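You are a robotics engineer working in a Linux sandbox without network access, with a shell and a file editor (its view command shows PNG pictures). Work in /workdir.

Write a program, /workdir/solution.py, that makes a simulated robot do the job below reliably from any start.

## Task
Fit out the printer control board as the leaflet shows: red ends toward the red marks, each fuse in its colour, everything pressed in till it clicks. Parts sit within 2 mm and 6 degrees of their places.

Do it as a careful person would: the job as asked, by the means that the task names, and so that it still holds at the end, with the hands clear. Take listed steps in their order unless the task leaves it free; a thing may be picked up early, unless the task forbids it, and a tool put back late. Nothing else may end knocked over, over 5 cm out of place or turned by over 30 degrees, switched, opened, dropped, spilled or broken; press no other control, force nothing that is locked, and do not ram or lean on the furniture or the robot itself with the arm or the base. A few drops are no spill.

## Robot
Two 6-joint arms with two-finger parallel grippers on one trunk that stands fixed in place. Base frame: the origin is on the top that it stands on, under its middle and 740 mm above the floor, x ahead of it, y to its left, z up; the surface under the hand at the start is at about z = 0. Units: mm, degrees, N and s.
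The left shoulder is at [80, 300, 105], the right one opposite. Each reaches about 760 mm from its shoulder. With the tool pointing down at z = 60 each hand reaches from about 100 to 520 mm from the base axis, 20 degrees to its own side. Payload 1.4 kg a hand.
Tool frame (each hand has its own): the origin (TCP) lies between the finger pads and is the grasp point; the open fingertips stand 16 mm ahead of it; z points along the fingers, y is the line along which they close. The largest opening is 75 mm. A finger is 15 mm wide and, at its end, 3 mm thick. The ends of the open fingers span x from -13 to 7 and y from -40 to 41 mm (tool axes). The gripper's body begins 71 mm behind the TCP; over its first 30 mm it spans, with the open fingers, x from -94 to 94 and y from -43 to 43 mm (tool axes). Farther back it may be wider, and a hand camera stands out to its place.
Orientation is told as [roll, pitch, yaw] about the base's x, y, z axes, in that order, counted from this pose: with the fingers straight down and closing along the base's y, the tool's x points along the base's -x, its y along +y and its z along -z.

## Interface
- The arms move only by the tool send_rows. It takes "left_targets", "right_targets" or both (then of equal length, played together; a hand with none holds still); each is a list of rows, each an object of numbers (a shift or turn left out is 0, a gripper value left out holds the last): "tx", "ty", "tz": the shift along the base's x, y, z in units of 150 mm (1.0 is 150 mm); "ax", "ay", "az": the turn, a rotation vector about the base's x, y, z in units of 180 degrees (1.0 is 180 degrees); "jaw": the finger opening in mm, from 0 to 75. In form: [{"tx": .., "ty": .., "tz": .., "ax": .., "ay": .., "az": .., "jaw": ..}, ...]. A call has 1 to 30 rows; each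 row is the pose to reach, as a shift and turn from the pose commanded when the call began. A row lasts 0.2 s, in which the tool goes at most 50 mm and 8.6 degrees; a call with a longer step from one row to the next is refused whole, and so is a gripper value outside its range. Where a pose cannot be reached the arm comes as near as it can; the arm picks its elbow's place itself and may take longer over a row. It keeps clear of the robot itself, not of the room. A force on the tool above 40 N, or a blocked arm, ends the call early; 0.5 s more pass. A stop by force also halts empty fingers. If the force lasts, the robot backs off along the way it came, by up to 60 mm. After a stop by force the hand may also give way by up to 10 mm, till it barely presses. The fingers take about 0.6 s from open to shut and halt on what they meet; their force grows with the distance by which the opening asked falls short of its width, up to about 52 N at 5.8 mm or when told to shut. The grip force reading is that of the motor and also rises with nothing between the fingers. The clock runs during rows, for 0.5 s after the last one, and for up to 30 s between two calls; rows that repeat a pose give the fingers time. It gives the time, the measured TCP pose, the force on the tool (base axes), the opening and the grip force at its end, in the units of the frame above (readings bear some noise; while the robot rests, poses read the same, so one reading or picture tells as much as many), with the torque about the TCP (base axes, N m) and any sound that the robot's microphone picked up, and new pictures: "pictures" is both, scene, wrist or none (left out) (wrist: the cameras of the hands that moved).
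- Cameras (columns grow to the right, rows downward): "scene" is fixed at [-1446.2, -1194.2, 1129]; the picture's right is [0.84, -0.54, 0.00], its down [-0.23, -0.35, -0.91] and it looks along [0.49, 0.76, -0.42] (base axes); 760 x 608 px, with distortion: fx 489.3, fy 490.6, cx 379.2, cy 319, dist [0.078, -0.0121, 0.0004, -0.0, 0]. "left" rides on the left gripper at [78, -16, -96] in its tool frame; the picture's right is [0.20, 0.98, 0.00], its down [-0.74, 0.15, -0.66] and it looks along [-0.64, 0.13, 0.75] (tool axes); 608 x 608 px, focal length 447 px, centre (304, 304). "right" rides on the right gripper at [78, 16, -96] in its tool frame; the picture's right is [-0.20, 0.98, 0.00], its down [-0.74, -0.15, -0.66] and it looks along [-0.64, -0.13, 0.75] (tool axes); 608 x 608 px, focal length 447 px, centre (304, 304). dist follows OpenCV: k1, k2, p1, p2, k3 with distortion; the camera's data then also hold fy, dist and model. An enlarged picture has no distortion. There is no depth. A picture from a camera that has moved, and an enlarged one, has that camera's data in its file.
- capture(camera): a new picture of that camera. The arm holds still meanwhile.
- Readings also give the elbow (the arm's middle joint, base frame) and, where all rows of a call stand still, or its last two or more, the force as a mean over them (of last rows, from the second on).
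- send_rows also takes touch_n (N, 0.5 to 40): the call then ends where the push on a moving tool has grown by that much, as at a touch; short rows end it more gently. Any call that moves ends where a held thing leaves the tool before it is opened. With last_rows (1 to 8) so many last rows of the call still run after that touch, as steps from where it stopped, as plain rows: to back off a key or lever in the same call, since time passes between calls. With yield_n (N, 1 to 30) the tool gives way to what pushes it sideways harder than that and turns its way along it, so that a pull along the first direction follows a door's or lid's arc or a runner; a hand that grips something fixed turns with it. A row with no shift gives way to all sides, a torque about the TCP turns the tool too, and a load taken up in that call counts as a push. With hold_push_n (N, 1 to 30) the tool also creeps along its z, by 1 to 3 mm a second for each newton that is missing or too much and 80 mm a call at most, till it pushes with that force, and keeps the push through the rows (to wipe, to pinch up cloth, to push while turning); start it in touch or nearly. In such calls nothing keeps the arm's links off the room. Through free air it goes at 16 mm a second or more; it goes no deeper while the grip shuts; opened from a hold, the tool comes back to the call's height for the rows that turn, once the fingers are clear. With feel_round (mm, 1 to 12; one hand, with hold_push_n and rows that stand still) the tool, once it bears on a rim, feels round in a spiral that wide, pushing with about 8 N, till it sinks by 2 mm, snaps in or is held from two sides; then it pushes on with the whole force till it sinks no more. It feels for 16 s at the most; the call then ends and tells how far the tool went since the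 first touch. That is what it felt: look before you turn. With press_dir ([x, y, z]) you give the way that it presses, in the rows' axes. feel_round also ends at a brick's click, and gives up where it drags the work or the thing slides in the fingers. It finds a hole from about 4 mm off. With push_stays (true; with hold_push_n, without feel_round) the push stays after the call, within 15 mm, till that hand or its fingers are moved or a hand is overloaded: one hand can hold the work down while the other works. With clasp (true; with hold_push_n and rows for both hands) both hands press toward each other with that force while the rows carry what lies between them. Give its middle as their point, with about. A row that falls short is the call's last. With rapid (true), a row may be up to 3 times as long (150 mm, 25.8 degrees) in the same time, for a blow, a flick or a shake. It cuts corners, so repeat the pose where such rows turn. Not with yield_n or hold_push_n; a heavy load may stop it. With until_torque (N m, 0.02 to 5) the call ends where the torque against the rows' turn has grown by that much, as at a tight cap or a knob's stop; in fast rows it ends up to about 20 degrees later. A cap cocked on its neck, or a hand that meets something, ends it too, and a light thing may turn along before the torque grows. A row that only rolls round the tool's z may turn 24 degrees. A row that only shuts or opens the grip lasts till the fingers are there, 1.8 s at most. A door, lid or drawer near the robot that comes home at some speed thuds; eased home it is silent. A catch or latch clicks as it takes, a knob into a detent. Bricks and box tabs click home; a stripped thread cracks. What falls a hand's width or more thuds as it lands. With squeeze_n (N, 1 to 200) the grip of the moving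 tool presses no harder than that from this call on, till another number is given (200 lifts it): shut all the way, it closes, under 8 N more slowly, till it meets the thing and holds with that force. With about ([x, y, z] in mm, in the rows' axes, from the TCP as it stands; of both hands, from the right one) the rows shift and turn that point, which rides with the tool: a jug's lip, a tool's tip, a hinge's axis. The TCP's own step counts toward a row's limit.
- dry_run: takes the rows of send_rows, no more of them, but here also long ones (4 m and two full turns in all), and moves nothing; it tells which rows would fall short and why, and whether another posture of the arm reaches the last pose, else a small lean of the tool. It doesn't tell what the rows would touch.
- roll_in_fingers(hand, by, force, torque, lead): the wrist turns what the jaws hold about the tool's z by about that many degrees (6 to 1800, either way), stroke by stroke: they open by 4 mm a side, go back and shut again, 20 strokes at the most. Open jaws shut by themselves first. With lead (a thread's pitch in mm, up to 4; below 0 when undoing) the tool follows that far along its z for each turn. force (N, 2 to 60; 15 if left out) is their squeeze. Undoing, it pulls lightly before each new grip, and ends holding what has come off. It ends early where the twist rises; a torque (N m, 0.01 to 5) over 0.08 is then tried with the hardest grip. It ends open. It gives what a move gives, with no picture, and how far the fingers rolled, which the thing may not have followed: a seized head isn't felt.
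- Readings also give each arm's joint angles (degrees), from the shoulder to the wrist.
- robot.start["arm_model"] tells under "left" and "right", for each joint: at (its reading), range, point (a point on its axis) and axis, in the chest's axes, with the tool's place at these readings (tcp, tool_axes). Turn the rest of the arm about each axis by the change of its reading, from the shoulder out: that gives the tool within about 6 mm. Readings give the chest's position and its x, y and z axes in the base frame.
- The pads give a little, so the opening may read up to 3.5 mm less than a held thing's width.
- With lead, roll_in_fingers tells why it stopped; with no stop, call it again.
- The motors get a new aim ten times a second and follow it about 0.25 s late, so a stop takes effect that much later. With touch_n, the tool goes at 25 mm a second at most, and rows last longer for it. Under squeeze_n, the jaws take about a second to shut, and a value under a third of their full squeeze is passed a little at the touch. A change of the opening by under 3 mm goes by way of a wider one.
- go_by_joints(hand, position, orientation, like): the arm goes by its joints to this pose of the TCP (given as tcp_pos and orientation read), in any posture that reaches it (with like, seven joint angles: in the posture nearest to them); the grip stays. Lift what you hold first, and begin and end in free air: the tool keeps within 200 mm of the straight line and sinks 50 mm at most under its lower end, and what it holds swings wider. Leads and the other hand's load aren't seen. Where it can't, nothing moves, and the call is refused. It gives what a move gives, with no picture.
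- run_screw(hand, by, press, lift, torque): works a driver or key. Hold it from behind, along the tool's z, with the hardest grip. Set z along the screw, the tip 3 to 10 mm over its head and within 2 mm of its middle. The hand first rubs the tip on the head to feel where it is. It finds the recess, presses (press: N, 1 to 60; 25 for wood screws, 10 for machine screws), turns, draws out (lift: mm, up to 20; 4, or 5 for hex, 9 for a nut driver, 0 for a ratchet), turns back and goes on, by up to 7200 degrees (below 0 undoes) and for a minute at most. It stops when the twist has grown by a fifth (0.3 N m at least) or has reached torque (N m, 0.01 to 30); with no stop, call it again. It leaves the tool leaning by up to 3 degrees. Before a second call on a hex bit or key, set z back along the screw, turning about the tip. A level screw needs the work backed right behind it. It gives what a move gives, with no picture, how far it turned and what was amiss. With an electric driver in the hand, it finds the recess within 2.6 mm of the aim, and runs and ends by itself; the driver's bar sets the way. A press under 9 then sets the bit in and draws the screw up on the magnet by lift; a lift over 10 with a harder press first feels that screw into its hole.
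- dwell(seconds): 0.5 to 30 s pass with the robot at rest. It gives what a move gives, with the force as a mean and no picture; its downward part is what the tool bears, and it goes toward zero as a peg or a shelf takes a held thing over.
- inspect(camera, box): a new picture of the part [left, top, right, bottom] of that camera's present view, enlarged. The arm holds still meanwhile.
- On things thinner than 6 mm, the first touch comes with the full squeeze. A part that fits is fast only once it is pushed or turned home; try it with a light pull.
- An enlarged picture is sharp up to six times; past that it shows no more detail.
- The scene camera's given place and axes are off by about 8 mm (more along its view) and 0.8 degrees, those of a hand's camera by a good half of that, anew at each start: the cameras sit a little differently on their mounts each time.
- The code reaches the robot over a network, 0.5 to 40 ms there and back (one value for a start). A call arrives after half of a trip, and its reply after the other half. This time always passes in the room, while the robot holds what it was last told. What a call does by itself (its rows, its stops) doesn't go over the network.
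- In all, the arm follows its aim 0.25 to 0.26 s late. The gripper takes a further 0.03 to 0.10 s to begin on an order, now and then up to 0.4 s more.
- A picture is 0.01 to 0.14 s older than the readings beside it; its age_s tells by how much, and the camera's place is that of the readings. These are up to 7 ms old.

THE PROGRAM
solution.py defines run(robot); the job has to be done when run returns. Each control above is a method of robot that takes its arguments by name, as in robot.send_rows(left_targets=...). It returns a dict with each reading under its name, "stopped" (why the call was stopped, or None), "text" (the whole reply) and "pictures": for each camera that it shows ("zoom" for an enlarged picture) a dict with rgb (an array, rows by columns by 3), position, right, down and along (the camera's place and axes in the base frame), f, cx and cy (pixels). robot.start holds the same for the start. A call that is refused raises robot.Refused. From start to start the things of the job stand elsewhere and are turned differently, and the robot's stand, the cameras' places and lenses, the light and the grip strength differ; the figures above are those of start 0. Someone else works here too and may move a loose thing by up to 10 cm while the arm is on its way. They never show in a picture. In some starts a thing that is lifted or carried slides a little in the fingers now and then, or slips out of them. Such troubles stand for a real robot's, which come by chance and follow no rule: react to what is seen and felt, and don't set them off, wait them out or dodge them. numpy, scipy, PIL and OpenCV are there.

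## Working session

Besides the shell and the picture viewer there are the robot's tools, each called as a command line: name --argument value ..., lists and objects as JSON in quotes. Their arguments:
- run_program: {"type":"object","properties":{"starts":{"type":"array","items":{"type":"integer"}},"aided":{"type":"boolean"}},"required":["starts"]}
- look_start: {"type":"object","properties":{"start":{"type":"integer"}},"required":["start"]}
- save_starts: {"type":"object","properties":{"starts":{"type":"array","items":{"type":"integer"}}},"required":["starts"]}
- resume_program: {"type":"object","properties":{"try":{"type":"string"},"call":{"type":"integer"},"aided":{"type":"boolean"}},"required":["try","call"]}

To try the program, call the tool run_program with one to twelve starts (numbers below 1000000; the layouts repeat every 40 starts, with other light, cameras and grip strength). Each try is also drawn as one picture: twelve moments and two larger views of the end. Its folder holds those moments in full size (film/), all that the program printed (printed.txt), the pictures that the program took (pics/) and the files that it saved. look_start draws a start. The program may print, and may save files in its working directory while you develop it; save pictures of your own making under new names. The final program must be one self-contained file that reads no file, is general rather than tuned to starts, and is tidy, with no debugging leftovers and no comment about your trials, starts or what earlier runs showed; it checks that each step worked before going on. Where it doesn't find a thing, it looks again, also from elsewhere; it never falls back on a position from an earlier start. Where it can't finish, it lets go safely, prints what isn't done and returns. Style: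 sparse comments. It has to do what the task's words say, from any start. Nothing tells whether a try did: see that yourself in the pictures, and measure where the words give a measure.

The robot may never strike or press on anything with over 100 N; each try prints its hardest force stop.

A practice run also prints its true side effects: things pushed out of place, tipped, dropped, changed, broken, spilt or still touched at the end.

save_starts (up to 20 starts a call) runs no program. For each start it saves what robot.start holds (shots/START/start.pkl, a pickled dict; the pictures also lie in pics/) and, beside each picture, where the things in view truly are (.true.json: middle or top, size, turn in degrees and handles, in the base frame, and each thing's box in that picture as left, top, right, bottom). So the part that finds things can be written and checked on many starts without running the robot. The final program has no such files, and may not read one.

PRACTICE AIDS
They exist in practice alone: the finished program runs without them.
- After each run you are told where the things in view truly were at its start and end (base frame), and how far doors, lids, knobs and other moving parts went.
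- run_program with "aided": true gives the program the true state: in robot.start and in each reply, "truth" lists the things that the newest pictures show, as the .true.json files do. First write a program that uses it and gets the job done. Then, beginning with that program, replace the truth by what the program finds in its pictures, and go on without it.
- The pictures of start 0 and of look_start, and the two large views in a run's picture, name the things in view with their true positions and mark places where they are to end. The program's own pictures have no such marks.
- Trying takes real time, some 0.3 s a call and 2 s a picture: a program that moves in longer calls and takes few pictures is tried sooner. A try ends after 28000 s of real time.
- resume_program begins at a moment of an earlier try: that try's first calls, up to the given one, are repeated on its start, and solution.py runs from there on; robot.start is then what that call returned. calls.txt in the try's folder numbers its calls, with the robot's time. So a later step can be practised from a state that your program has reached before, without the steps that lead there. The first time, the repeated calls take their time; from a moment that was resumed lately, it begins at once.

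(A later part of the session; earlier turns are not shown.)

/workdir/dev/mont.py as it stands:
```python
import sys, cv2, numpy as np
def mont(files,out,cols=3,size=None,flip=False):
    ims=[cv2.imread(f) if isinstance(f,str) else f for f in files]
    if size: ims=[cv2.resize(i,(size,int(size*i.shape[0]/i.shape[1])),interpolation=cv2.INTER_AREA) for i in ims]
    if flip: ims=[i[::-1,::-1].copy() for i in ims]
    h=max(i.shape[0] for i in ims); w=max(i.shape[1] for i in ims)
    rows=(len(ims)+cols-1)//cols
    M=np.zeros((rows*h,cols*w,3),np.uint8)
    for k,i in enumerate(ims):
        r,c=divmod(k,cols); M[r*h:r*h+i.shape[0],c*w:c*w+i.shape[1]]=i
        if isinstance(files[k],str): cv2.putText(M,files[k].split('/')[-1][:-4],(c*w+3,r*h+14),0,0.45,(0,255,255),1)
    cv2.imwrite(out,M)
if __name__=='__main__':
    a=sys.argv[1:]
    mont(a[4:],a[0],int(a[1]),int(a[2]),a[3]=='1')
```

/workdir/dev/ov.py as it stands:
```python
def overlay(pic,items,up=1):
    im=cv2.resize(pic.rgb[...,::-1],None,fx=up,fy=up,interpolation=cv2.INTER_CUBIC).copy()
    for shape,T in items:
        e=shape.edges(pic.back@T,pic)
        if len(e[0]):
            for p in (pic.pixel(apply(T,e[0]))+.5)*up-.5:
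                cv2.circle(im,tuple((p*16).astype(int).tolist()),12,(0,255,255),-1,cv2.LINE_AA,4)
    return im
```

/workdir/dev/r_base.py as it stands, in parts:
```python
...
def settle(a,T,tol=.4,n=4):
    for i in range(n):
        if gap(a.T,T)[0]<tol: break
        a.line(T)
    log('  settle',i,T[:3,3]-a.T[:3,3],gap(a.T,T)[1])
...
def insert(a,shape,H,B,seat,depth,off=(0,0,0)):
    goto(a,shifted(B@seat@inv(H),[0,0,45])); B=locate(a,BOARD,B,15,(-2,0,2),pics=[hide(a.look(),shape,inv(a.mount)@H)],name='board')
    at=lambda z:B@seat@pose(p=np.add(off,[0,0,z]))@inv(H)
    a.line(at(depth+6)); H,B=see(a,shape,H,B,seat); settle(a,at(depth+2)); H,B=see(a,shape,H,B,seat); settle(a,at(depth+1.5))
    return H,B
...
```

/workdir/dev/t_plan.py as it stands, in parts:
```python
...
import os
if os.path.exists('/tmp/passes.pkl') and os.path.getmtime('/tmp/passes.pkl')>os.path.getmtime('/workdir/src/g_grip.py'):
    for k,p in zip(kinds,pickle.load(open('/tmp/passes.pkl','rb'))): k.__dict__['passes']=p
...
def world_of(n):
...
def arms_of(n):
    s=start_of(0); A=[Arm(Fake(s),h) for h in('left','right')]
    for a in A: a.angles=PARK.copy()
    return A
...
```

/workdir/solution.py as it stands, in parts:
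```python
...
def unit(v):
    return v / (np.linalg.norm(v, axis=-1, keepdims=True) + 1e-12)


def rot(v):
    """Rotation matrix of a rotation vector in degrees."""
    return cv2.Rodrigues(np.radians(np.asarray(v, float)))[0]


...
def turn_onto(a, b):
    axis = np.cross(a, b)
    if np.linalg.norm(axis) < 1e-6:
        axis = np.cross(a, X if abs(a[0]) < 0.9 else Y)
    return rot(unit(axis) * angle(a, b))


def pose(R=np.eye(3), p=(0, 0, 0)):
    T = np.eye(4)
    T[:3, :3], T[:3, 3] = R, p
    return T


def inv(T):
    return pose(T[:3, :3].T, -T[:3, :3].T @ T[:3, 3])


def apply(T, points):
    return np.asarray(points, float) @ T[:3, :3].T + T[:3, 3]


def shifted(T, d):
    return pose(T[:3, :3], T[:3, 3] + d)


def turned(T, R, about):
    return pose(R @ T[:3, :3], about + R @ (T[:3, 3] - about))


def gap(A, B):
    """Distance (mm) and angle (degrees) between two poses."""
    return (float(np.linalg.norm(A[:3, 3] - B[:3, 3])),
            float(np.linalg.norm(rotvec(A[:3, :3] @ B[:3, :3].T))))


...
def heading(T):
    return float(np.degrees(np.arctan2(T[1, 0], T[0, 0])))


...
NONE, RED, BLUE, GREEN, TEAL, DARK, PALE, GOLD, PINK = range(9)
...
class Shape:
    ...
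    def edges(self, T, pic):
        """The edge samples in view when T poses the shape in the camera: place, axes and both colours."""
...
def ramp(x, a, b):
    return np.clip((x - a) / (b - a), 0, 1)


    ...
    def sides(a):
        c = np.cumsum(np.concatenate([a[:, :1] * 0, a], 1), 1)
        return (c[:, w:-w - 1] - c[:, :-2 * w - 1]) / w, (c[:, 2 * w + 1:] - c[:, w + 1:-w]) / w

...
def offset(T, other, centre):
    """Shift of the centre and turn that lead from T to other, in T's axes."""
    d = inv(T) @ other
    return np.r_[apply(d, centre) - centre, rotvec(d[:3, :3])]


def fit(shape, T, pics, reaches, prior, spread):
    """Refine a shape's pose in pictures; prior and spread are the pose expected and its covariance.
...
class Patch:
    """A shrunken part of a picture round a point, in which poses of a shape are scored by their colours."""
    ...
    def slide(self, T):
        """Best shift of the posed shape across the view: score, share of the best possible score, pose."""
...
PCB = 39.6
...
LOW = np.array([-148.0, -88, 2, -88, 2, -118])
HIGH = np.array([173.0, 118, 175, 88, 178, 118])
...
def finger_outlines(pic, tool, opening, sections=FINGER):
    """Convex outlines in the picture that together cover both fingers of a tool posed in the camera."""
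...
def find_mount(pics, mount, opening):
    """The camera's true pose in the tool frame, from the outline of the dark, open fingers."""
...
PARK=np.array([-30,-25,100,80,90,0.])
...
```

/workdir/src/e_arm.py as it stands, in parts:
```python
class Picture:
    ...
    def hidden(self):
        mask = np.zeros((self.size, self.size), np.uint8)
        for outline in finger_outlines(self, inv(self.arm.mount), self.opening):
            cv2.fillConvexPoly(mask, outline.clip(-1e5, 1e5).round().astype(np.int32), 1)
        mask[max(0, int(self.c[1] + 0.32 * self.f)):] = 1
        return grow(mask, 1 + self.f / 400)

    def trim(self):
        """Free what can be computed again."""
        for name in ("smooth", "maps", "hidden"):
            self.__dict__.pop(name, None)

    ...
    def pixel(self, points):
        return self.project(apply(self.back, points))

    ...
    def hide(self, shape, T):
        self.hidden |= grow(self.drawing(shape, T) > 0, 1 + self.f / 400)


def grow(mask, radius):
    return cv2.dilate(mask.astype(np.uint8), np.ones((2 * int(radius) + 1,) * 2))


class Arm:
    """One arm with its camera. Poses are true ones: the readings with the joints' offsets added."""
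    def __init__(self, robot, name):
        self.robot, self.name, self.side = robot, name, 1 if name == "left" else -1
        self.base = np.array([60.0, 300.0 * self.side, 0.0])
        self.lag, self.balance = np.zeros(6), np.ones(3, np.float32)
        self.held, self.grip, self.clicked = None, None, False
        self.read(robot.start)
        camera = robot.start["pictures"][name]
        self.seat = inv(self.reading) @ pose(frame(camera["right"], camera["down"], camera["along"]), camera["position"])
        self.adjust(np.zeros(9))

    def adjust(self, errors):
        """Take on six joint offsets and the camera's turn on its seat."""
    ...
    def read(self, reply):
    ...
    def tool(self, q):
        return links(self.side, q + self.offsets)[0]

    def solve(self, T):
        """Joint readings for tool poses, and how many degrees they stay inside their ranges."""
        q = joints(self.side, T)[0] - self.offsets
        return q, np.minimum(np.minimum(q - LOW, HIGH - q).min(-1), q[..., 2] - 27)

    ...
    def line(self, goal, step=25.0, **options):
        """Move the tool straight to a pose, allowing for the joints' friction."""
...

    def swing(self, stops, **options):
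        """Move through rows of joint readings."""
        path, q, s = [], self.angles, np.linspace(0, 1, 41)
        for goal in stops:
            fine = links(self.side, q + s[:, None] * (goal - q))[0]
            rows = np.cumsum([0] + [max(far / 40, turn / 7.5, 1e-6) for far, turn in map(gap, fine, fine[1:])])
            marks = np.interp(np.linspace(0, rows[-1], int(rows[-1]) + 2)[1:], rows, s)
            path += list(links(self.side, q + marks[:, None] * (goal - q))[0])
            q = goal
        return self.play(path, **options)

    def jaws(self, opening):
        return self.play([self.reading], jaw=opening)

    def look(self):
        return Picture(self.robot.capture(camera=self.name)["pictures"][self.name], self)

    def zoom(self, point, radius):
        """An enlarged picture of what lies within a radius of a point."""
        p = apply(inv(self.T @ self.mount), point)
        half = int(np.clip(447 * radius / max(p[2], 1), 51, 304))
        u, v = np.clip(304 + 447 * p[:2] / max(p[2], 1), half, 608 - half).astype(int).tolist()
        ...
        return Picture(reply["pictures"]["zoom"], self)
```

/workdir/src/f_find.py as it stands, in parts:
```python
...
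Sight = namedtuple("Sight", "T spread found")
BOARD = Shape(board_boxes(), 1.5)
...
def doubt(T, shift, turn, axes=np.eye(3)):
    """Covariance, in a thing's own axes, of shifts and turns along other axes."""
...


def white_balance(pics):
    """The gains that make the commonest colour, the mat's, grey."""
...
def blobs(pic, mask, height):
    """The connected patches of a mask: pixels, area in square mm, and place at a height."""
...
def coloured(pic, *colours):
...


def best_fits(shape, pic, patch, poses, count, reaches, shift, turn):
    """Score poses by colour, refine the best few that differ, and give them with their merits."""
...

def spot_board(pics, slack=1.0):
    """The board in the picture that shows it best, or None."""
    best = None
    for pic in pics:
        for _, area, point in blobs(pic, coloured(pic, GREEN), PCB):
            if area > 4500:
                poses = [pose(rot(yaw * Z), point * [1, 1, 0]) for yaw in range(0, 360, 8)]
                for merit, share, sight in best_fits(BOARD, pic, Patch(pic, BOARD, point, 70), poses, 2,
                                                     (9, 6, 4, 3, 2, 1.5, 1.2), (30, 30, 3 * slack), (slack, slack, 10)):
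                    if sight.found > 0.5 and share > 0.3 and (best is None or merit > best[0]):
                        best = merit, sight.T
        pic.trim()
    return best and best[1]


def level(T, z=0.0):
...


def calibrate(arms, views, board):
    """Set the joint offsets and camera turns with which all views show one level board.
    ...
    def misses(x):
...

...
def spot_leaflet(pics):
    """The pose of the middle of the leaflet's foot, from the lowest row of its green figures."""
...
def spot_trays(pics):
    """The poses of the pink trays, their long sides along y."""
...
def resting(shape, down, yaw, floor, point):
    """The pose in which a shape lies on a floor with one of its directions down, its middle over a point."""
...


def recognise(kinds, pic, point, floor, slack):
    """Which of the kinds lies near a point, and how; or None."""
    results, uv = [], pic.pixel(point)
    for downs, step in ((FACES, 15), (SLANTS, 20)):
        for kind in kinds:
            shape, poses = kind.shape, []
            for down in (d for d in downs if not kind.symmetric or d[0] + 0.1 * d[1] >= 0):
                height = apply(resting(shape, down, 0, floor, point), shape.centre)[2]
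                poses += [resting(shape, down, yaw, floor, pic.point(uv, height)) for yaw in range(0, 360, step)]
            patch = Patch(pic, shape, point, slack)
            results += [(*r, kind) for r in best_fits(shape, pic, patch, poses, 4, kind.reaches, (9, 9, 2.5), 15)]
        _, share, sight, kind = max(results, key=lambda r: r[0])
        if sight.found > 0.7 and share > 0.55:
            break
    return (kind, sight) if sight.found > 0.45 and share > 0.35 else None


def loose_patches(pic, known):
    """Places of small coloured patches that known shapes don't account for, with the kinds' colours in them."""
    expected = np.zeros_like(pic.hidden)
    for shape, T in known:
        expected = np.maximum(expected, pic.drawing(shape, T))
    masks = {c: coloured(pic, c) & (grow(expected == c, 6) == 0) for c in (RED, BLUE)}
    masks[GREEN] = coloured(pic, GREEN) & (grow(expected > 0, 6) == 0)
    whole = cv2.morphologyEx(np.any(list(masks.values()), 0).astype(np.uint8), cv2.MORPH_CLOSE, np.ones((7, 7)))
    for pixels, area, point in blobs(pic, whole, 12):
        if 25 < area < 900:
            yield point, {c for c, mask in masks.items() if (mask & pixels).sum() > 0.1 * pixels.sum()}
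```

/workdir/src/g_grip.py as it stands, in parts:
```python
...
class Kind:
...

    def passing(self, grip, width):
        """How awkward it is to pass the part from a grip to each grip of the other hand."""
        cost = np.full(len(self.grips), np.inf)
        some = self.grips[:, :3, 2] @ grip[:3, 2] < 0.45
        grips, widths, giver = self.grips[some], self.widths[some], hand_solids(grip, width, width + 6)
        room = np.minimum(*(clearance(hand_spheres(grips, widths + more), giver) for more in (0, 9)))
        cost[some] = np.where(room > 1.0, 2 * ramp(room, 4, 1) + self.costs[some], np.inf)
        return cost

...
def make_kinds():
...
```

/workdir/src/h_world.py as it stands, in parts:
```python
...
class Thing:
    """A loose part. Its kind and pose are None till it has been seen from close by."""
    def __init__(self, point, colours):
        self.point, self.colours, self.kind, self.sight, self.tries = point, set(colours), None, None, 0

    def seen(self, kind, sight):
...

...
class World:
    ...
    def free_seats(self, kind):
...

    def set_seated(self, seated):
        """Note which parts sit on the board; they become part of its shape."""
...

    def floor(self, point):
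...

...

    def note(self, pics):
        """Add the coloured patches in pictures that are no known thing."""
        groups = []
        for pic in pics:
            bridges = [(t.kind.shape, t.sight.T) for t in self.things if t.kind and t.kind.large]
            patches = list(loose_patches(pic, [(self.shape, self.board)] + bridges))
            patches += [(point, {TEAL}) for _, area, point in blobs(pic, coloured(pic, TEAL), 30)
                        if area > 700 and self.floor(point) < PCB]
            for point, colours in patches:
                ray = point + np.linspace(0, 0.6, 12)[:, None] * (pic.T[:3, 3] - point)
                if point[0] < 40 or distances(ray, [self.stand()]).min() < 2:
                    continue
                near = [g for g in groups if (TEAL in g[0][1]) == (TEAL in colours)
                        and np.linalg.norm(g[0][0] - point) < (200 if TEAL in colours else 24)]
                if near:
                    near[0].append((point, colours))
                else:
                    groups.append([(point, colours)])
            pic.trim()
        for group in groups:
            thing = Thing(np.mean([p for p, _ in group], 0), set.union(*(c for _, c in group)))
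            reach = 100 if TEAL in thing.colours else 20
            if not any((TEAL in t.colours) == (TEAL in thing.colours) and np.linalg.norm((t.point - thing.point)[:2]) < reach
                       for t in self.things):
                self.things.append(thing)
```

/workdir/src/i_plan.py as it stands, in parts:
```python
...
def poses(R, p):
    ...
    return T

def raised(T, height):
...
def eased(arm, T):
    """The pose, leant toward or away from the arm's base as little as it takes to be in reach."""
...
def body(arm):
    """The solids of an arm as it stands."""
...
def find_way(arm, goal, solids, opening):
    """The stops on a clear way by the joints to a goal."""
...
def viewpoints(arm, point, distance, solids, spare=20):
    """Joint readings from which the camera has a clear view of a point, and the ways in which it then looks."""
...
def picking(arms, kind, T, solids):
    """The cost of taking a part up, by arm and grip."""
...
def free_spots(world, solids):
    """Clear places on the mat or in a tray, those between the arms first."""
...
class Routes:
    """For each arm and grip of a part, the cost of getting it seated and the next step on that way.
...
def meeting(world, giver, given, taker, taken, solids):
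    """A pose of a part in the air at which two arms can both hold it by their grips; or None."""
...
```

```bash
cd /workdir && cat > src/j_job.py <<'E'


# ---------------------------------------------------------------- the job

SURVEY = np.array([[-15, -15, 105, 85, 45, 70], [-15, 0, 90, 85, 45, 70], [15, 15, 60, 85, 62, 110],
                   [30, -45, 105, 85, 75, 110], [-45, -30, 120, 55, 45, 110], [-60, 0, 90, 70, 45, 110],
                   [-60, -30, 90, 85, 75, 110], [-75, -30, 120, 85, 75, 110], [0, -45, 120, 85, 135, -110],
                   [0, 0, 90, 85, 135, -110]], float)
Held = namedtuple("Held", "kind grip T")


class Setback(Exception):
    """A step that didn't work out."""


def insist(worked, trouble):
    if not worked:
        raise Setback(trouble)


def hover(arm, T):
    """The joint readings for a pose well above and behind a working pose."""
    way = Z - T[:3, 2]
    for height in np.linspace(max(45, 105 - T[2, 3]), 20, 5):
        q, margin = arm.solve(eased(arm, shifted(T, way * height / max(way[2], 1))))
        if margin > 1:
            break
    return q.clip(LOW + 1, HIGH - 1)


def squared(T, grip):
    """A part's pose in the tool frame, squared up and centred as shut fingers leave it."""
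    middle = apply(T @ grip, 12 * Z)
    return shifted(turned(T, turn_onto(T[:3, :3] @ grip[:3, 1], Y), middle), -middle[1] * Y)


def close_up(arm, kind, T, slack):
    return arm.look() if kind.large else arm.zoom(apply(T, kind.shape.centre), kind.shape.radius + slack)


class Job:
    def __init__(self, robot):
        self.arms = [Arm(robot, "left"), Arm(robot, "right")]
        self.kinds, self.world, self.lost = make_kinds(), World(), []

    def other(self, arm):
        return self.arms[arm is self.arms[0]]

    # ------------------------------------------------------------ getting about

    def travel(self, arm, q, opening=None, alone=True):
        other = self.other(arm)
        if alone:
            self.park(other)
        stops = find_way(arm, q, self.world.solids() + body(other), max(arm.opening, opening or 0))
        insist(arm.swing(stops, jaw=opening), "the arm was stopped on its way")

    def park(self, arm):
        if np.abs(arm.angles - PARK).max() > 5:
            self.travel(arm, PARK, alone=False)

    def face(self, point, distance, earlier):
        """Turn a camera on a point, from another side than the earlier ones. Gives its arm."""
        solids, options = self.world.solids(), []
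        for scale in (1, 1.3, 0.75, 1.7):
            for arm in self.arms:
                q, ways = viewpoints(arm, point, scale * distance, solids)
                cost = np.abs(q - arm.angles).max(1) / 120 + 4 * np.abs(ways[:, 2] + 0.87) + 3 * bool(arm.held)
                cost += (np.abs(self.other(arm).angles - PARK).max() > 5) + 0.1 * np.maximum(q[:, 1] - 40, 0)
                cost += sum(4 * ramp(ways @ way, 0.6, 1) for way in earlier)
                options += [(c, arm, *rest) for c, *rest in zip(cost, q, ways)]
            if options:
                _, arm, q, way = min(options, key=lambda option: option[0])
                self.travel(arm, q, None if arm.held else 75)
                earlier.append(way)
                return arm
        return None

    def picture(self, arm):
        """A wide picture, without what the hand holds."""
        pic = arm.look()
        if arm.held:
            pic.hide(arm.held.kind.shape, arm.T @ arm.held.T)
        return pic

    # ------------------------------------------------------------ finding things

    def survey(self):
        pics = []
        for arm in self.arms:
            for q in SURVEY:
                insist(arm.swing([q], jaw=75), "the arm was stopped while looking round")
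                pics.append(arm.look())
            insist(arm.swing([PARK]), "the arm was stopped while looking round")
        return pics

    def get_bearings(self):
        world = self.world
        for arm in self.arms:
            arm.swing([PARK])
        pics = self.survey()
        for arm in self.arms:
            own = [pic for pic in pics if pic.arm is arm]
            arm.balance = white_balance(own)
            arm.seat, _ = find_mount(own, arm.seat, arm.opening)
            arm.adjust(np.zeros(9))
        board = spot_board(pics, 4)
        insist(board is not None, "the board isn't to be seen")
        world.board, world.leaflet, world.trays = level(board), spot_leaflet(pics), spot_trays(pics)
        log("rough board", world.board[:2, 3], heading(world.board), "leaflet", world.leaflet[:2, 3])  #dbg
        first = world.board
        for _ in range(3):
            world.board, misses = calibrate(self.arms, self.board_views(), world.board)
            log("calibrated", world.board[:2, 3], heading(world.board), misses, *(a.errors for a in self.arms))  #dbg
            if misses.max() < 4:
                break
            self.find_board()
        self.take_stock(pics if gap(first, world.board)[0] < 30 else None)

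    def board_views(self):
        """Sights of the board from widely different postures of both arms."""
        world, views = self.world, []
        for arm in self.arms:
            visited, board = [], None
            for _ in range(6):
                centre = apply(world.board, PCB * Z)
                q = np.vstack([viewpoints(arm, centre, far, world.solids(), 45)[0] for far in (230, 300)])
                if not len(q):
                    break
                apart = np.linalg.norm((q[:, None] - (visited or [q.mean(0)])) * [2, 1, 1, 1, 1, 0.5], axis=2)
                visited.append(q[apart.min(1).argmax()])
                self.travel(arm, visited[-1], 75)
                pic = arm.look()
                board = spot_board([pic], 4)
                if board is not None:
                    T, spread, found = fit(BOARD, board, [pic], (1.5, 1.2, 1), board, doubt(board, 20, 10))
                    log("view", arm.name, visited[-1], T[:3, 3], heading(T), found)  #dbg
                    views.append((pic, pic.back @ T, spread))
                    if gap(level(T), world.board)[0] > 35:
                        world.board = level(T)
                pic.trim()
        insist(len(views) > 3, "the board isn't to be seen")
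        return views

    def find_board(self):
        """Look for the board where it was, and then round about."""
        world, earlier = self.world, []
        start = aim = apply(world.board, PCB * Z)
        for turn in range(0, 720, 90):
            arm = self.face(aim, 300, earlier)
            board = arm and spot_board([self.picture(arm)], shape=world.shape)
            log("find board", aim, None if board is None else board[:3, 3])  #dbg
            if board is None:
                aim = start + rot(turn * Z) @ (90 * X)
                continue
            world.board, aimed, aim = level(board), aim, apply(level(board), PCB * Z)
            if np.linalg.norm(aim - aimed) < 10:
                return
        raise Setback("the board isn't to be seen")

    def take_stock(self, pics=None):
        """Find all loose parts afresh."""
        if pics is None:
            for arm in self.arms:
                self.park(arm)
            pics = self.survey()
        world = self.world
        world.leaflet, world.trays, world.things = spot_leaflet(pics), spot_trays(pics), []
        world.note(pics)
        log("leaflet", world.leaflet[:2, 3], heading(world.leaflet), "trays", [T[:2, 3] for T in world.trays])  #dbg
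        self.identify_all()

    def search(self, point):
        """Look round a point for things that aren't known."""
        earlier, pics = [], []
        for _ in range(2):
            arm = self.face(point, 320, earlier)
            pics += [self.picture(arm)] if arm else []
        self.world.note(pics)
        self.identify_all()

    def identify_all(self):
        world = self.world
        log("candidates", [(t.point[:2].round(), t.colours) for t in world.things if not t.kind])  #dbg
        while unknown := [thing for thing in world.things if not thing.kind]:
            thing = max(unknown, key=lambda t: (TEAL in t.colours, t.point[1]))
            self.identify(thing)
            log("identified", thing.point, thing.kind and (thing.kind.name, thing.sight.T[2, :3], heading(thing.sight.T), thing.sight.found))  #dbg
            twins = [t for t in world.things if t.kind is thing.kind and np.linalg.norm(t.point - thing.point) < 12]
            if not thing.kind or len(twins) > 1:
                world.things.remove(thing)

    def identify(self, thing):
        """Tell a thing's kind and pose from close by, from up to three sides."""
        kinds = [kind for kind in self.kinds if kind.colour in thing.colours and self.world.free_seats(kind)]
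        large, earlier, best = TEAL in thing.colours, [], None
        for _ in range(3 * bool(kinds)):
            arm = self.face(thing.point, 320 if large else 190, earlier)
            if not arm:
                break
            pic = arm.look() if large else arm.zoom(thing.point, 38)
            point = nearest_patch(pic, thing.point, thing.colours, self.world.known())
            if point is None:
                break
            result = recognise(kinds, pic, point, self.world.floor(point), 45 if large else 9)
            log("recognise", point, result and (result[0].name, result[1].found))  #dbg
            if result and (best is None or result[1].found > best[1].found):
                best = result
                thing.seen(*best)
            if best and best[1].found > 0.75:
                break

    def follow(self, kind, sight, pic, slack):
        """Bring the sight of a part up to date; None if it isn't there."""
        spread = sight.spread + doubt(sight.T, slack / 5, slack / 8)
        patch = Patch(pic, kind.shape, apply(sight.T, kind.shape.centre), slack)
        new = Sight(*fit(kind.shape, patch.slide(sight.T)[2], [pic], kind.reaches, sight.T, spread))
        share = patch.slide(new.T)[1]
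        log("follow", kind.name, offset(sight.T, new.T, kind.shape.centre), new.found, share, show=(pic, kind.shape, new.T))  #dbg
        return new if new.found > 0.5 and share > 0.25 else None

    def watch(self, arm, thing, slack):
        sight = self.follow(thing.kind, thing.sight, close_up(arm, thing.kind, thing.sight.T, slack), slack)
        if not sight:
            self.world.things.remove(thing)
            self.lost.append((thing.point, thing.kind))
        insist(sight, f"the {thing.kind.name} is no longer where it was")
        thing.seen(thing.kind, sight)

    # ------------------------------------------------------------ holding

    def grasp(self, arm, kind, g, T):
        """Shut the fingers on a part."""
        arm.jaws(0)
        log("grasp", kind.name, arm.opening, kind.widths[g], offset(T @ kind.grips[g], arm.T, 16 * Z))  #dbg
        if not max(0.7, kind.widths[g] - 4.5) < arm.opening < kind.widths[g] + 2:
            arm.jaws(max(arm.opening, kind.widths[g]) + 6)
            return False
        arm.held = Held(kind, g, squared(inv(arm.T) @ T, kind.grips[g]))
        return True

    def check_hold(self, arm, pic=None):
        """Measure how the part sits in the fingers; it may have slid."""
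        kind, g, T = arm.held
        insist(arm.opening > 0.7, f"the {kind.name} has slipped out")
        pic = pic or close_up(arm, kind, arm.T @ T, 8)
        prior, axes = arm.T @ squared(T, kind.grips[g]), arm.T[:3, :3]

        def measured(start, slide):
            spread = doubt(prior, (slide, 0.3, slide), (1.2, 3 * slide, 1), axes)
            return Sight(*fit(kind.shape, start, [pic], kind.reaches, prior, spread))

        sight = measured(prior, 2)
        if sight.found < 0.7:
            patch = Patch(pic, kind.shape, apply(prior, kind.shape.centre), 10)
            tilted = [turned(prior, rot(lean * axes[:, 1]), apply(arm.T, 12 * Z)) for lean in range(-60, 61, 10)]
            starts = [start for _, _, start in sorted(map(patch.slide, tilted), key=lambda t: -t[0])[:4]]
            sight = max([sight] + [measured(start, 6) for start in starts], key=lambda s: s.found)
        log("hold", kind.name, arm.opening, offset(arm.T @ kind.grips[g].T @ np.eye(4), arm.T, Z)[:0], offset(inv(T), inv(sight.T) @ arm.T, 16 * Z), sight.found, show=(pic, kind.shape, sight.T))  #dbg
        if sight.found > 0.4:
            arm.held = Held(kind, g, inv(arm.T) @ sight.T)
        return gap(T, arm.held.T)

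    def release(self, arm, spare):
        held, arm.held = arm.held, None
        arm.jaws(held.kind.widths[held.grip] + spare)

    def withdraw(self, arm):
        arm.line(raised(arm.T, 14))
        arm.line(arm.tool(hover(arm, raised(arm.T, -14))))

    # ------------------------------------------------------------ the steps

    def pick(self, kind):
        """Take up the part of a kind that is easiest to get seated."""
        world, options = self.world, []
        for thing in [t for t in world.things if t.kind is kind]:
            options.append((thing, picking(self.arms, kind, thing.sight.T, world.solids(thing)) + thing.failures))
        thing, start = min(options, key=lambda option: option[1].min())
        best = Routes(world, self.arms, kind, world.solids(thing)).best(start)
        insist(best, f"no way to take the {kind.name}")
        arm, g = self.arms[best[0]], best[1]
        log("PICK", kind.name, thing.point, arm.name, g, kind.widths[g], start[best], (thing.sight.T @ kind.grips[g])[:3, 2])  #dbg

        def goal(height):
            return raised(thing.sight.T @ kind.grips[g], height)

        self.travel(arm, hover(arm, goal(0)), kind.widths[g] + 8)
        self.watch(arm, thing, 10)
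        thing.failures = thing.failures + 3 * np.outer([a is arm for a in self.arms], kind.alike(g))
        insist(arm.solve(goal(14))[1] > 0 and arm.line(goal(17), touch_n=18), "the hand met something on its way down")
        self.watch(arm, thing, 4)
        arm.settle(goal(14), 0.6)
        arm.line(goal(-5 * kind.shallow[g]), step=5, touch_n=10)
        self.watch(arm, thing, 3)
        miss = offset(goal(0), arm.T, 16 * Z)[:3]
        log("down", miss, arm.stopped)  #dbg
        insist(arm.T[2, 3] - goal(0)[2, 3] < 3.5, "the fingers didn't get round the part")
        if not kind.shallow[g]:
            arm.settle(goal(0), 1.0)
        insist(self.grasp(arm, kind, g, thing.sight.T), f"the fingers missed the {kind.name}")
        world.things.remove(thing)
        self.withdraw(arm)

    def carry_on(self, arm):
        """Take the next step with the part in the hand."""
        self.check_hold(arm)
        routes = Routes(self.world, self.arms, arm.held.kind, self.world.solids(), arm.held)
        start = np.full(routes.value.shape, np.inf)
        start[self.arms.index(arm), -1] = 0
        best = routes.best(start)
        insist(best, f"no way on with the {arm.held.kind.name}")
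        step, target = routes.steps[best]
        log("STEP", step, arm.name, routes.value[best], target if step == "pass" else target[:3, 3])  #dbg
        {"seat": self.seat, "put": self.put, "pass": self.hand_over}[step](arm, target)

    def put(self, arm, T):
        """Set the part down for another grip."""
        kind = arm.held.kind
        self.travel(arm, hover(arm, T @ inv(arm.held.T)))
        self.check_hold(arm)
        goal = T @ inv(arm.held.T)
        insist(arm.solve(goal)[1] > 0 and arm.line(raised(goal, 6), touch_n=18), "the place isn't free")
        arm.line(raised(goal, -9), step=3, touch_n=8)
        log("put", arm.T[2, 3] - goal[2, 3], arm.stopped)  #dbg
        insist(arm.opening > 0.7, f"the {kind.name} has slipped out")
        T = arm.T @ arm.held.T
        self.release(arm, 8)
        thing = Thing(None, [kind.colour])
        thing.seen(kind, Sight(T, doubt(T, 2, 5), 1.0))
        self.world.things.append(thing)
        self.withdraw(arm)

    def hand_over(self, giver, g):
        kind, taker = giver.held.kind, self.other(giver)
        grip = kind.grips[g]
        T = meeting(self.world, giver, inv(giver.held.T), taker, grip, self.world.solids())
        insist(T is not None, f"no place to pass the {kind.name}")
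        self.travel(giver, giver.solve(T @ inv(giver.held.T))[0])
        self.travel(taker, taker.solve(T @ grip @ pose(p=-50 * Z))[0], kind.widths[g] + 9, alone=False)
        far, turn = self.check_hold(giver)
        insist(far < 3 and turn < 10, f"the {kind.name} has slid in the fingers")
        T = giver.T @ giver.held.T
        sight, taken = Sight(T, doubt(T, 1, 1.5), 1.0), False
        for slack, back in ((8, 18), (3, 0)):
            pic = close_up(taker, kind, sight.T, slack)
            pic.hide_fingers(giver)
            sight = self.follow(kind, sight, pic, slack)
            if not sight:
                break
            taker.settle(sight.T @ grip @ pose(p=-max(back, 14) * Z), 2.0 if back else 0.6)
            if not back:
                taken = taker.line(sight.T @ grip, step=5, touch_n=10)
                taken = taken and taker.settle(sight.T @ grip, 0.8) and self.grasp(taker, kind, g, sight.T)
        if taken:
            self.release(giver, 6)
        leaver = giver if taken else taker
        leaver.line(leaver.T @ pose(p=-50 * Z), step=10)
        self.park(leaver)
        insist(taken, f"the other hand didn't get the {kind.name}")

    def board_in(self, pics, sight, slack):
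        reaches = (6, 4, 3, 2, 1.5, 1) if slack > 2 else (2, 1.5, 1, 0.7)
        spread = sight.spread + doubt(sight.T, slack, slack / 3)
        new = Sight(*fit(self.world.shape, sight.T, pics, reaches, sight.T, spread))
        log("board", offset(sight.T, new.T, BOARD.centre), new.found, show=(pics[-1], self.world.shape, new.T))  #dbg
        return new

    def seat(self, arm, seat):
        """Press the part into its seat till it clicks."""
        kind, world = arm.held.kind, self.world
        board, bias = Sight(world.board, np.zeros((6, 6)), 1.0), np.zeros(3)

        def goal(height):
            return shifted(board.T @ seat @ inv(arm.held.T), bias + height * Z)

        def take_aim(wide):
            nonlocal board
            pics = [self.picture(arm)] if wide or kind.large else []
            close = close_up(arm, kind, arm.T @ arm.held.T, 14)
            self.check_hold(arm, close)
            close.hide(kind.shape, arm.T @ arm.held.T)
            board = self.board_in(pics + [close] * (not kind.large), board, 1.0 if wide else 0.3)
            insist(board.found > 0.5, "the board is no longer where it was")
            insist(arm.solve(goal(0))[1] > 0, "the seat is out of reach with this grip")

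        self.travel(arm, hover(arm, goal(0)))
        far, turn = self.check_hold(arm)
        insist(far < 3 and turn < 10, f"the {kind.name} has slid in the fingers")
        board = self.board_in([self.picture(arm)], board, 3.0)
        insist(board.found > 0.55, "the board is no longer where it was")
        world.board = level(board.T)
        insist(arm.line(goal(kind.depth + 6), touch_n=18), "the hand met something on its way down")
        take_aim(True)
        arm.clicked = False
        for push, shift in ((10, 0), (10, 0), (18, 1.3), (18, -1.3), (25, 2.4), (25, -2.4)):
            sideways = shift * unit(np.cross(arm.T[:3, 1], Z))
            arm.settle(shifted(goal(kind.depth + 2), sideways), 0.35)
            log("aim", offset(goal(kind.depth + 2), arm.T, 16 * Z))  #dbg
            arm.line(shifted(goal(-7), sideways), step=4, touch_n=push)
            height = arm.T[2, 3] - goal(0)[2, 3]
            log("pushed", push, shift, "click" * arm.clicked, height, (arm.T - goal(0))[:2, 3], arm.force)  #dbg
            if not arm.clicked and height < kind.depth - 2:
                arm.line(raised(arm.T, -16), step=4, touch_n=30)
                log("harder", "click" * arm.clicked, arm.T[2, 3] - goal(0)[2, 3], arm.force)  #dbg
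            if arm.clicked:
                break
            arm.line(raised(arm.T, kind.depth + 4 - height))
            take_aim(False)
        insist(arm.clicked, f"the {kind.name} doesn't go in")
        arm.line(raised(arm.T, 1.5))
        self.release(arm, 5)
        world.set_seated(world.seated + [(kind, seat)])
        self.withdraw(arm)
        self.confirm(arm, board, kind, seat)

    def confirm(self, arm, board, kind, seat):
        """See that a part is in its seat, if need be from elsewhere."""
        world, earlier = self.world, []
        for _ in range(3):
            T = board.T @ seat
            pic = close_up(arm, kind, T, 10)
            sight = Sight(*fit(kind.shape, T, [pic], kind.reaches, T, doubt(T, 1.0, 2)))
            log("confirm", offset(T, sight.T, kind.shape.centre), sight.found, show=(pic, kind.shape, sight.T))  #dbg
            if sight.found > 0.45 and gap(sight.T, T)[0] < 3 and gap(sight.T, T)[1] < 6:
                return
            self.find_board()
            arm = self.face(apply(world.board @ seat, kind.shape.centre), 300 if kind.large else 190, earlier) or arm
            board = self.board_in([self.picture(arm)], Sight(world.board, np.zeros((6, 6)), 1.0), 3.0)
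        world.set_seated(world.seated[:-1])
        self.lost.append((apply(board.T @ seat, kind.shape.centre), kind))
        raise Setback(f"the {kind.name} hasn't stayed in its seat")

    def recover(self):
        """Get the hands clear after a setback, and find again what may have moved."""
        for arm in self.arms:
            if arm.held:
                arm.jaws(0)
            if arm.held and arm.opening < 0.7:
                self.lost.append((apply(arm.T @ arm.held.T, arm.held.kind.shape.centre) * [1, 1, 0], arm.held.kind))
                arm.held = None
            if arm.T[2, 3] < 100:
                self.withdraw(arm)
        self.find_board()
        while self.lost:
            point, kind = self.lost.pop()
            point = np.r_[point[:2], self.world.floor(point) + 10]
            self.world.things.append(Thing(point, [kind.colour]))
            self.search(point)

    def fit_out(self, kind):
        """Seat all parts of a kind."""
        setbacks, shaken = 0, False
        for _ in range(30 * len(kind.seats)):
            if not self.world.free_seats(kind) or setbacks > 9 + 2 * len(kind.seats):
                break
            try:
                if shaken:
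                    self.recover()
                shaken = False
                holders = [arm for arm in self.arms if arm.held]
                if holders:
                    self.carry_on(holders[0])
                elif any(thing.kind is kind for thing in self.world.things):
                    self.pick(kind)
                else:
                    setbacks += 3
                    self.take_stock()
            except Setback as trouble:
                print(trouble)
                log("SETBACK", trouble, [a.stopped for a in self.arms])  #dbg
                setbacks, shaken = setbacks + 1, True
        return not self.world.free_seats(kind)

    def finish(self):
        for arm in self.arms:
            if arm.held:
                self.put(arm, resting(arm.held.kind.shape, -Z, 0, 0, free_spots(self.world, self.world.solids())[0]))
        for arm in self.arms:
            self.park(arm)


def run(robot):
    robot = Recorder(robot)  #dbg
    job = Job(robot)
    try:
        job.get_bearings()
        for kind in job.kinds:
            if not job.fit_out(kind):
                pass  #dbg
                if False:  #dbg
                    break  #dbg
        job.finish()
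    except Setback as trouble:
        print(trouble)
    left = [kind.name for kind in job.kinds for _ in job.world.free_seats(kind)]
    print("Not fitted: " + ", ".join(left) if left else "All parts are fitted.")
E
python - <<'E'
import re
def sub(f,a,b):
    s=open(f).read(); assert a in s,(f,a); open(f,'w').write(s.replace(a,b,1))
sub('src/j_job.py','offset(arm.T @ kind.grips[g].T @ np.eye(4), arm.T, Z)[:0], ','')
sub('src/e_arm.py','''        mask = np.zeros((self.size, self.size), np.uint8)
        for outline in finger_outlines(self, inv(self.arm.mount), self.opening):
            cv2.fillConvexPoly(mask, outline.clip(-1e5, 1e5).round().astype(np.int32), 1)
        mask[max(0, int(self.c[1] + 0.32 * self.f)):] = 1
        return grow(mask, 1 + self.f / 400)
''','''        mask = self.fingers(inv(self.arm.mount), self.opening)
        mask[max(0, int(self.c[1] + 0.32 * self.f)):] = 1
        return mask

    def fingers(self, tool, opening):
        mask = np.zeros((self.size, self.size), np.uint8)
        for outline in finger_outlines(self, tool, opening):
            cv2.fillConvexPoly(mask, outline.clip(-1e5, 1e5).round().astype(np.int32), 1)
        return grow(mask, 1 + self.f / 400)
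''')
sub('src/j_job.py','pic.hide_fingers(giver)','pic.hidden |= pic.fingers(pic.back @ giver.T, giver.opening) * (not kind.large)')
sub('src/e_arm.py','''    def swing(self''','''    def settle(self, goal, tolerance):
        """Close in on a pose till the fingertips are within a tolerance of it."""
        for _ in range(5):
            miss = offset(goal, self.T, 16 * Z)
            if np.linalg.norm(miss[:3]) < tolerance and np.linalg.norm(miss[3:]) < 0.5 + tolerance:
                break
            if not self.line(goal):
                return False
        return True

    def swing(self''')
sub('src/e_arm.py','self.held, self.grip, self.clicked = None, None, False','self.held, self.clicked = None, False')
sub('src/f_find.py','def spot_board(pics, slack=1.0):','def spot_board(pics, slack=1.0, shape=BOARD):')
sub('src/f_find.py','best_fits(BOARD, pic, Patch(pic, BOARD, point, 70)','best_fits(shape, pic, Patch(pic, shape, point, 70)')
sub('src/f_find.py','if area > 4500:','if area > 3500:')
open('src/f_find.py','a').write('''

def nearest_patch(pic, point, colours, known):
    """The place of the patch of some colours that lies nearest to a point in a picture; or None."""
    if TEAL in colours:
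        places = [(area, p) for _, area, p in blobs(pic, grow(coloured(pic, TEAL), 3), 30) if area > 700]
        return max(places, key=lambda place: place[0])[1] if places else None
    places = [pic.point(pic.pixel(p), point[2]) for p, seen in loose_patches(pic, known) if seen & colours]
    return min(places, key=lambda p: np.linalg.norm(p - point), default=None)
''')
sub('src/f_find.py','''    masks = {c: coloured(pic, c) & (grow(expected == c, 6) == 0) for c in (RED, BLUE)}
    masks[GREEN] = coloured(pic, GREEN) & (grow(expected > 0, 6) == 0)
    whole = cv2.morphologyEx(np.any(list(masks.values()), 0).astype(np.uint8), cv2.MORPH_CLOSE, np.ones((7, 7)))
''','''    margin = pic.f / 70
    masks = {c: coloured(pic, c) & (grow(expected == c, margin) == 0) for c in (RED, BLUE)}
    masks[GREEN] = coloured(pic, GREEN) & (grow(expected > 0, margin) == 0)
    whole = 1 - grow(1 - grow(np.any(list(masks.values()), 0), margin / 2), margin / 2)
''')
sub('src/h_world.py','self.sight, self.tries = point, set(colours), None, None, 0','self.sight, self.failures = point, set(colours), None, None, 0')
sub('src/h_world.py','''    def note(self, pics):''','''    def known(self):
        """The large shapes with their poses."""
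        return [(self.shape, self.board)] + [(t.kind.shape, t.sight.T) for t in self.things if t.kind and t.kind.large]

    def note(self, pics):''')
sub('src/h_world.py','''            bridges = [(t.kind.shape, t.sight.T) for t in self.things if t.kind and t.kind.large]
            patches = list(loose_patches(pic, [(self.shape, self.board)] + bridges))
''','''            patches = list(loose_patches(pic, self.known()))
''')
sub('src/g_grip.py','''    def passing(self''','''    def alike(self, g):
        """Which grips are much like one of them."""
        return (self.widths == self.widths[g]) & (self.grips[:, :3, 2] @ self.grips[g, :3, 2] > 0.95)

    def passing(self''')
E
cat > dev/dbg.py <<'E'


import pickle, time, os
np.set_printoptions(precision=1, suppress=True, linewidth=250)
CALLS = [0, 0.0]
LOGF = []
def fmt(x):
    if isinstance(x, (float, np.floating)): return '%.2f' % x
    if isinstance(x, (list, tuple)): return '(' + ' '.join(map(fmt, x)) + ')'
    return ' '.join(str(x).split())[:400]
def log(*a, show=None):
    if not LOGF: LOGF.append(open('log.txt', 'w'))
    print(CALLS[0], 't%.0f' % CALLS[1], 'c%.0f' % time.process_time(), *map(fmt, a), file=LOGF[0], flush=True)
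    if show:
        pic, shape, T = show
        im = pic.rgb[..., ::-1].copy(); e = shape.edges(pic.back @ T, pic)
        if len(e[0]):
            for p in pic.pixel(apply(T, e[0])):
                cv2.circle(im, tuple((p * 16).astype(int).tolist()), 16, (0, 255, 255), -1, cv2.LINE_AA, 4)
        cv2.imwrite('o%04d_%s.jpg' % (CALLS[0], a[0]), im)
class Recorder:
    def __init__(s, robot):
        s.robot, s.start = robot, robot.start
        s.f = None if hasattr(robot, 'replay') else open('replies.pkl', 'wb')
        s.keep('start', {}, robot.start)
    def keep(s, name, k, r):
        if s.f:
            r = dict(r); r['pictures'] = {c: {a: b for a, b in p.items() if a != 'rgb'} for c, p in (r.get('pictures') or {}).items()}
            pickle.dump((name, k, r), s.f); s.f.flush()
    def __getattr__(s, name):
        def call(**k):
            r = getattr(s.robot, name)(**k); CALLS[0] += 1; CALLS[1] = r.get('clock', CALLS[1]); s.keep(name, k, r)
            h = [l for l in r.get('text', '').split('\n') if l.startswith('heard')]
            if h or (r.get('stopped') and 'as much as was asked' not in r['stopped']): log('  !', h, (r.get('stopped') or '')[:160])
            return r
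        return call
E
cat > dev/mk.sh <<'E'
#!/bin/bash
# usage: mk.sh [extra files] -> solution.py with logging;  mk.sh final -> without
cd /workdir
if [ "$1" = final ]; then cat src/[a-z]_*.py | grep -v '#dbg' > solution.py; else cat src/[a-z]_*.py dev/dbg.py "$@" > solution.py; fi
python -c "import ast;ast.parse(open('solution.py').read())"
E
dev/mk.sh; wc -l solution.py
```

```text
1821 solution.py
```

run_program --starts '[0]'

```text
start 0: the program ran to its end; ended at 63 s after 46 calls; force stops 0; side effects: none; picture: runs/027_start0/film.png
truly, at the start (base frame, mm): control board middle [347.0, 66.0, 25.0], turned -2.0 degrees; stepper driver middle [407.0, 178.0, 11.0], turned -31.0 degrees; stepper driver middle [461.0, 245.0, 17.0], turned 98.0 degrees; stepper driver middle [401.0, 357.0, 17.0], turned 124.0 degrees; terminal block middle [272.0, -81.0, 12.0], turned 158.0 degrees; fan bridge middle [418.0, -288.0, 25.0], turned -127.0 degrees; driver tray middle [368.0, 338.0, 7.0], turned -91.0 degrees; fuse tray middle [346.0, -257.0, 7.0], turned -85.0 degrees; control board leaflet middle [616.0, 105.0, 133.0], turned -95.0 degrees; label feeder middle [319.0, -660.0, 38.0], turned -90.0 degrees; shipping label middle [286.0, -660.0, 75.0], turned -90.0 degrees; cable clip packet middle [148.0, -625.0, 13.0], turned -86.0 degrees
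truly, at the end (base frame, mm): control board middle [347.0, 66.0, 25.0], turned -2.0 degrees; stepper driver middle [401.0, 357.0, 17.0], turned 124.0 degrees; terminal block middle [272.0, -81.0, 12.0], turned 158.0 degrees; terminal block middle [272.0, -240.0, 18.0], turned -31.0 degrees; fan bridge middle [418.0, -288.0, 25.0], turned -127.0 degrees; driver tray middle [368.0, 338.0, 7.0], turned -91.0 degrees; fuse tray middle [346.0, -257.0, 7.0], turned -85.0 degrees; shipping label middle [286.0, -660.0, 75.0], turned -90.0 degrees; cable clip packet middle [148.0, -625.0, 13.0], turned -86.0 degrees; label feeder middle [319.0, -660.0, 38.0], turned -90.0 degrees; printed pulley middle [48.0, -630.0, 13.0], turned -90.0 degrees; printed house middle [148.0, -720.0, 20.0], turned -96.0 degrees; printed cube middle [48.0, -720.0, 18.0], turned -82.0 degrees; green wiping cloth middle [106.0, 782.0, 23.0], its own corners [[67.0, 887.0, 2.0], [71.0, 799.0, 1.0], [171.0, 703.0, 1.0], [78.0, 828.0, 24.0]], 18% lying open
the board isn't to be seen
Not fitted: stepper driver, stepper driver, stepper driver, stepper driver, stepper driver, blue fuse, red fuse, terminal block, terminal block, wireless module, fan bridge
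```

```bash
cd /workdir/dev && cat > replay.py <<'E'
from lib import *
exec(open('/workdir/dev/dbg.py').read())
class Diverged(BaseException): pass
class Replay:
    replay=True
    def __init__(s,d,stop=10**9):
        s.d=d; s.R=[]; s.stop=stop
        with open(d+'/replies.pkl','rb') as f:
            try:
                while True: s.R.append(pickle.load(f))
            except EOFError: pass
        s.i=0; s.start=s.get(0)
    def get(s,i):
        r=copy.deepcopy(s.R[i][2])
        for c,p in r['pictures'].items():
            f=glob.glob(f'{s.d}/pics/{i+(i>0):03d}_*{c}*.png'); p['rgb']=cv2.imread(f[0])[...,::-1].copy()
        return r
    def __getattr__(s,name):
        def call(**k):
            s.i+=1
            if s.i>=len(s.R) or s.i>s.stop or s.R[s.i][0]!=name: raise Diverged(s.i)
            return s.get(s.i)
        return call
def arms_for(d):
    return Replay(d)
if __name__=='__main__':
    d=glob.glob('/workdir/runs/'+sys.argv[1]+'*')[0]; os.makedirs('/tmp/rp',exist_ok=True); os.chdir('/tmp/rp')
    try: run(Replay(d))
    except Diverged as e: print('diverged',e)
E
cat > /tmp/a.py <<'E'
import sys; sys.path.insert(0,'/workdir/dev')
from replay import *
os.chdir('/tmp')
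job=Job(Replay('/workdir/runs/027_start0'))
for a in job.arms: a.swing([PARK])
pics=job.survey()
for arm in job.arms:
    own=[p for p in pics if p.arm is arm]; arm.balance=white_balance(own); print(arm.balance,arm.opening,arm.seat[:3,3]); arm.seat,n=find_mount(own,arm.seat,arm.opening); print(n,arm.seat[:3,3]); arm.adjust(np.zeros(9))
for p in pics: print([int(a) for _,a,_ in blobs(p,coloured(p,GREEN),PCB) if a>1000],end='')
print(spot_board(pics,4))
E
python /tmp/a.py; cat t_board.py; ls ../runs/027_start0/pics | head -12
```

```text
from lib import *
for n in map(int,sys.argv[1:]):
    A,pics=load_survey(n); t0=time.time(); inl=[]
    for a in A.values():
        a.seat,k=find_mount([p for p in pics if p.arm is a],a.seat,a.opening); a.adjust(a.errors); inl.append(k)
    t1=time.time(); B=spot_board(pics,4); t2=time.time()
    Bt=tfrom([t for t in truth(n) if t['name']=='control board'][0])
    if B is None: print(n,'NONE'); continue
    e0=offset(Bt,B,BOARD.centre)
    views=[]
    for p in pics:
        T=spot_board([p],4)
        if T is not None:
            T,S,f=fit(BOARD,T,[p],(1.5,1),T,doubt(T,20,10)); views.append((p,p.back@T,S)); p.trim()
    B,left=calibrate(list(A.values()),views,B)
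    print(n,inl,'%.1f %.1f'%(t1-t0,t2-t1),e0,[sum(v[0].arm is a for v in views) for a in A.values()],offset(Bt,B,BOARD.centre)[[0,1,5]],left.max().round(1))
    pickle.dump({h:(a.seat,a.errors) for h,a in A.items()}|{'B':B},open(f'truth/cal{n}.pkl','wb'))
000_left.json
000_left.png
000_right.json
000_right.png
000_scene.json
000_scene.png
005_left.json
005_left.png
007_left.json
007_left.png
009_left.json
009_left.pngTraceback (most recent call last):
  File "/tmp/a.py", line 4, in <module>
    job=Job(Replay('/workdir/runs/027_start0'))
            ~~~~~~^^^^^^^^^^^^^^^^^^^^^^^^^^^^
  File "/workdir/dev/replay.py", line 8, in __init__
    with open(d+'/replies.pkl','rb') as f:
         ~~~~^^^^^^^^^^^^^^^^^^^^^^^
FileNotFoundError: [Errno 2] No such file or directory: '/workdir/runs/027_start0/replies.pkl'
```

```bash
cd /workdir; ls runs/027_start0; ls -la *.pkl log.txt 2>&1; grep -n "Recorder\|def run" solution.py; cat runs/027_start0/printed.txt; head -c 600 runs/027_start0/calls.txt | tail -5
```

```text
calls.txt
film
film.png
log.txt
pics
printed.txt
solution.py
ls: cannot access '*.pkl': No such file or directory
ls: cannot access 'log.txt': No such file or directory
1771:def run(robot):
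1772:    robot = Recorder(robot)  #dbg
1806:class Recorder:
the board isn't to be seen
Not fitted: stepper driver, stepper driver, stepper driver, stepper driver, stepper driver, blue fuse, red fuse, terminal block, terminal block, wireless module, fan bridge
29 38.7 s send_rows
30 38.7 s capture
31 40.7 s send_rows
32 40.7 s capture
33 43
```

```bash
cd /workdir; cat runs/027_start0/log.txt; sed -i "s/hasattr(robot, 'replay')/type(robot).__name__ == 'Replay'/" dev/dbg.py; cat > /tmp/a.py <<'E'
import sys; sys.path.insert(0,'/workdir/dev')
from t_plan import *
w=world_of(0); A=arms_of(0); w.things=[]
for a in A:
  for far in (230,300):
    for sp in (20,30,39,45): print(a.name,far,sp,len(viewpoints(a,apply(w.board,PCB*Z),far,w.solids(),sp)[0]))
E
cd dev; python /tmp/a.py
```

```text
46 t63 c10 rough board [346.3 61.7] -3.20 leaflet [510. 111.]
left 230 20 86
left 230 30 86
left 230 39 83
left 230 45 0
left 300 20 54
left 300 30 53
left 300 39 49
left 300 45 0
right 230 20 67
right 230 30 67
right 230 39 61
right 230 45 0
right 300 20 30
right 300 30 30
right 300 39 30
right 300 45 0
```

```bash
cd /workdir; sed -i 's/world.solids(), 45)\[0\]/world.solids(), 38)[0]/' src/j_job.py; dev/mk.sh
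```

```text
(no output)
```

run_program --starts '[0]'

```text
start 0: the program ran to its end; ended at 1543 s after 931 calls; force stops 0; side effects: none; picture: runs/028_start0/film.png
truly, at the start (base frame, mm): control board middle [347.0, 66.0, 25.0], turned -2.0 degrees; stepper driver middle [407.0, 178.0, 11.0], turned -31.0 degrees; stepper driver middle [461.0, 245.0, 17.0], turned 98.0 degrees; stepper driver middle [401.0, 357.0, 17.0], turned 124.0 degrees; terminal block middle [272.0, -81.0, 12.0], turned 158.0 degrees; fan bridge middle [418.0, -288.0, 25.0], turned -127.0 degrees; driver tray middle [368.0, 338.0, 7.0], turned -91.0 degrees; fuse tray middle [346.0, -257.0, 7.0], turned -85.0 degrees; control board leaflet middle [616.0, 105.0, 133.0], turned -95.0 degrees; label feeder middle [319.0, -660.0, 38.0], turned -90.0 degrees; shipping label middle [286.0, -660.0, 75.0], turned -90.0 degrees; cable clip packet middle [148.0, -625.0, 13.0], turned -86.0 degrees
truly, at the end (base frame, mm): control board middle [348.0, 64.0, 25.0], turned 0.0 degrees; terminal block middle [272.0, -81.0, 12.0], turned 158.0 degrees; terminal block middle [272.0, -240.0, 18.0], turned -31.0 degrees; fan bridge middle [418.0, -288.0, 25.0], turned -127.0 degrees; driver tray middle [369.0, 338.0, 7.0], turned -90.0 degrees; fuse tray middle [346.0, -257.0, 7.0], turned -85.0 degrees; shipping label middle [286.0, -660.0, 75.0], turned -90.0 degrees; cable clip packet middle [148.0, -625.0, 13.0], turned -86.0 degrees; label feeder middle [319.0, -660.0, 38.0], turned -90.0 degrees; printed pulley middle [48.0, -630.0, 13.0], turned -90.0 degrees; printed house middle [148.0, -720.0, 20.0], turned -96.0 degrees; printed cube middle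 [48.0, -720.0, 18.0], turned -82.0 degrees
truly, parts that move: white carton left wall turns from 90 (shut) to 0 (open) degrees: 2 at the start, 2 to 2 on the way, 2 at the end
the fingers missed the stepper driver
the fingers missed the stepper driver
the terminal block is no longer where it was
the terminal block is no longer where it was
the terminal block is no longer where it was
the terminal block is no longer where it was
the terminal block is no longer where it was
the terminal block is no longer where it was
the terminal block is no longer where it was
the terminal block is no longer where it was
the terminal block is no longer where it was
the terminal block is no longer where it was
the terminal block is no longer where it was
the terminal block is no longer where it was
the terminal block is no longer where it was
the terminal block is no longer where it was
the wireless module is no longer where it was
Not fitted: terminal block, terminal block, fan bridge
```

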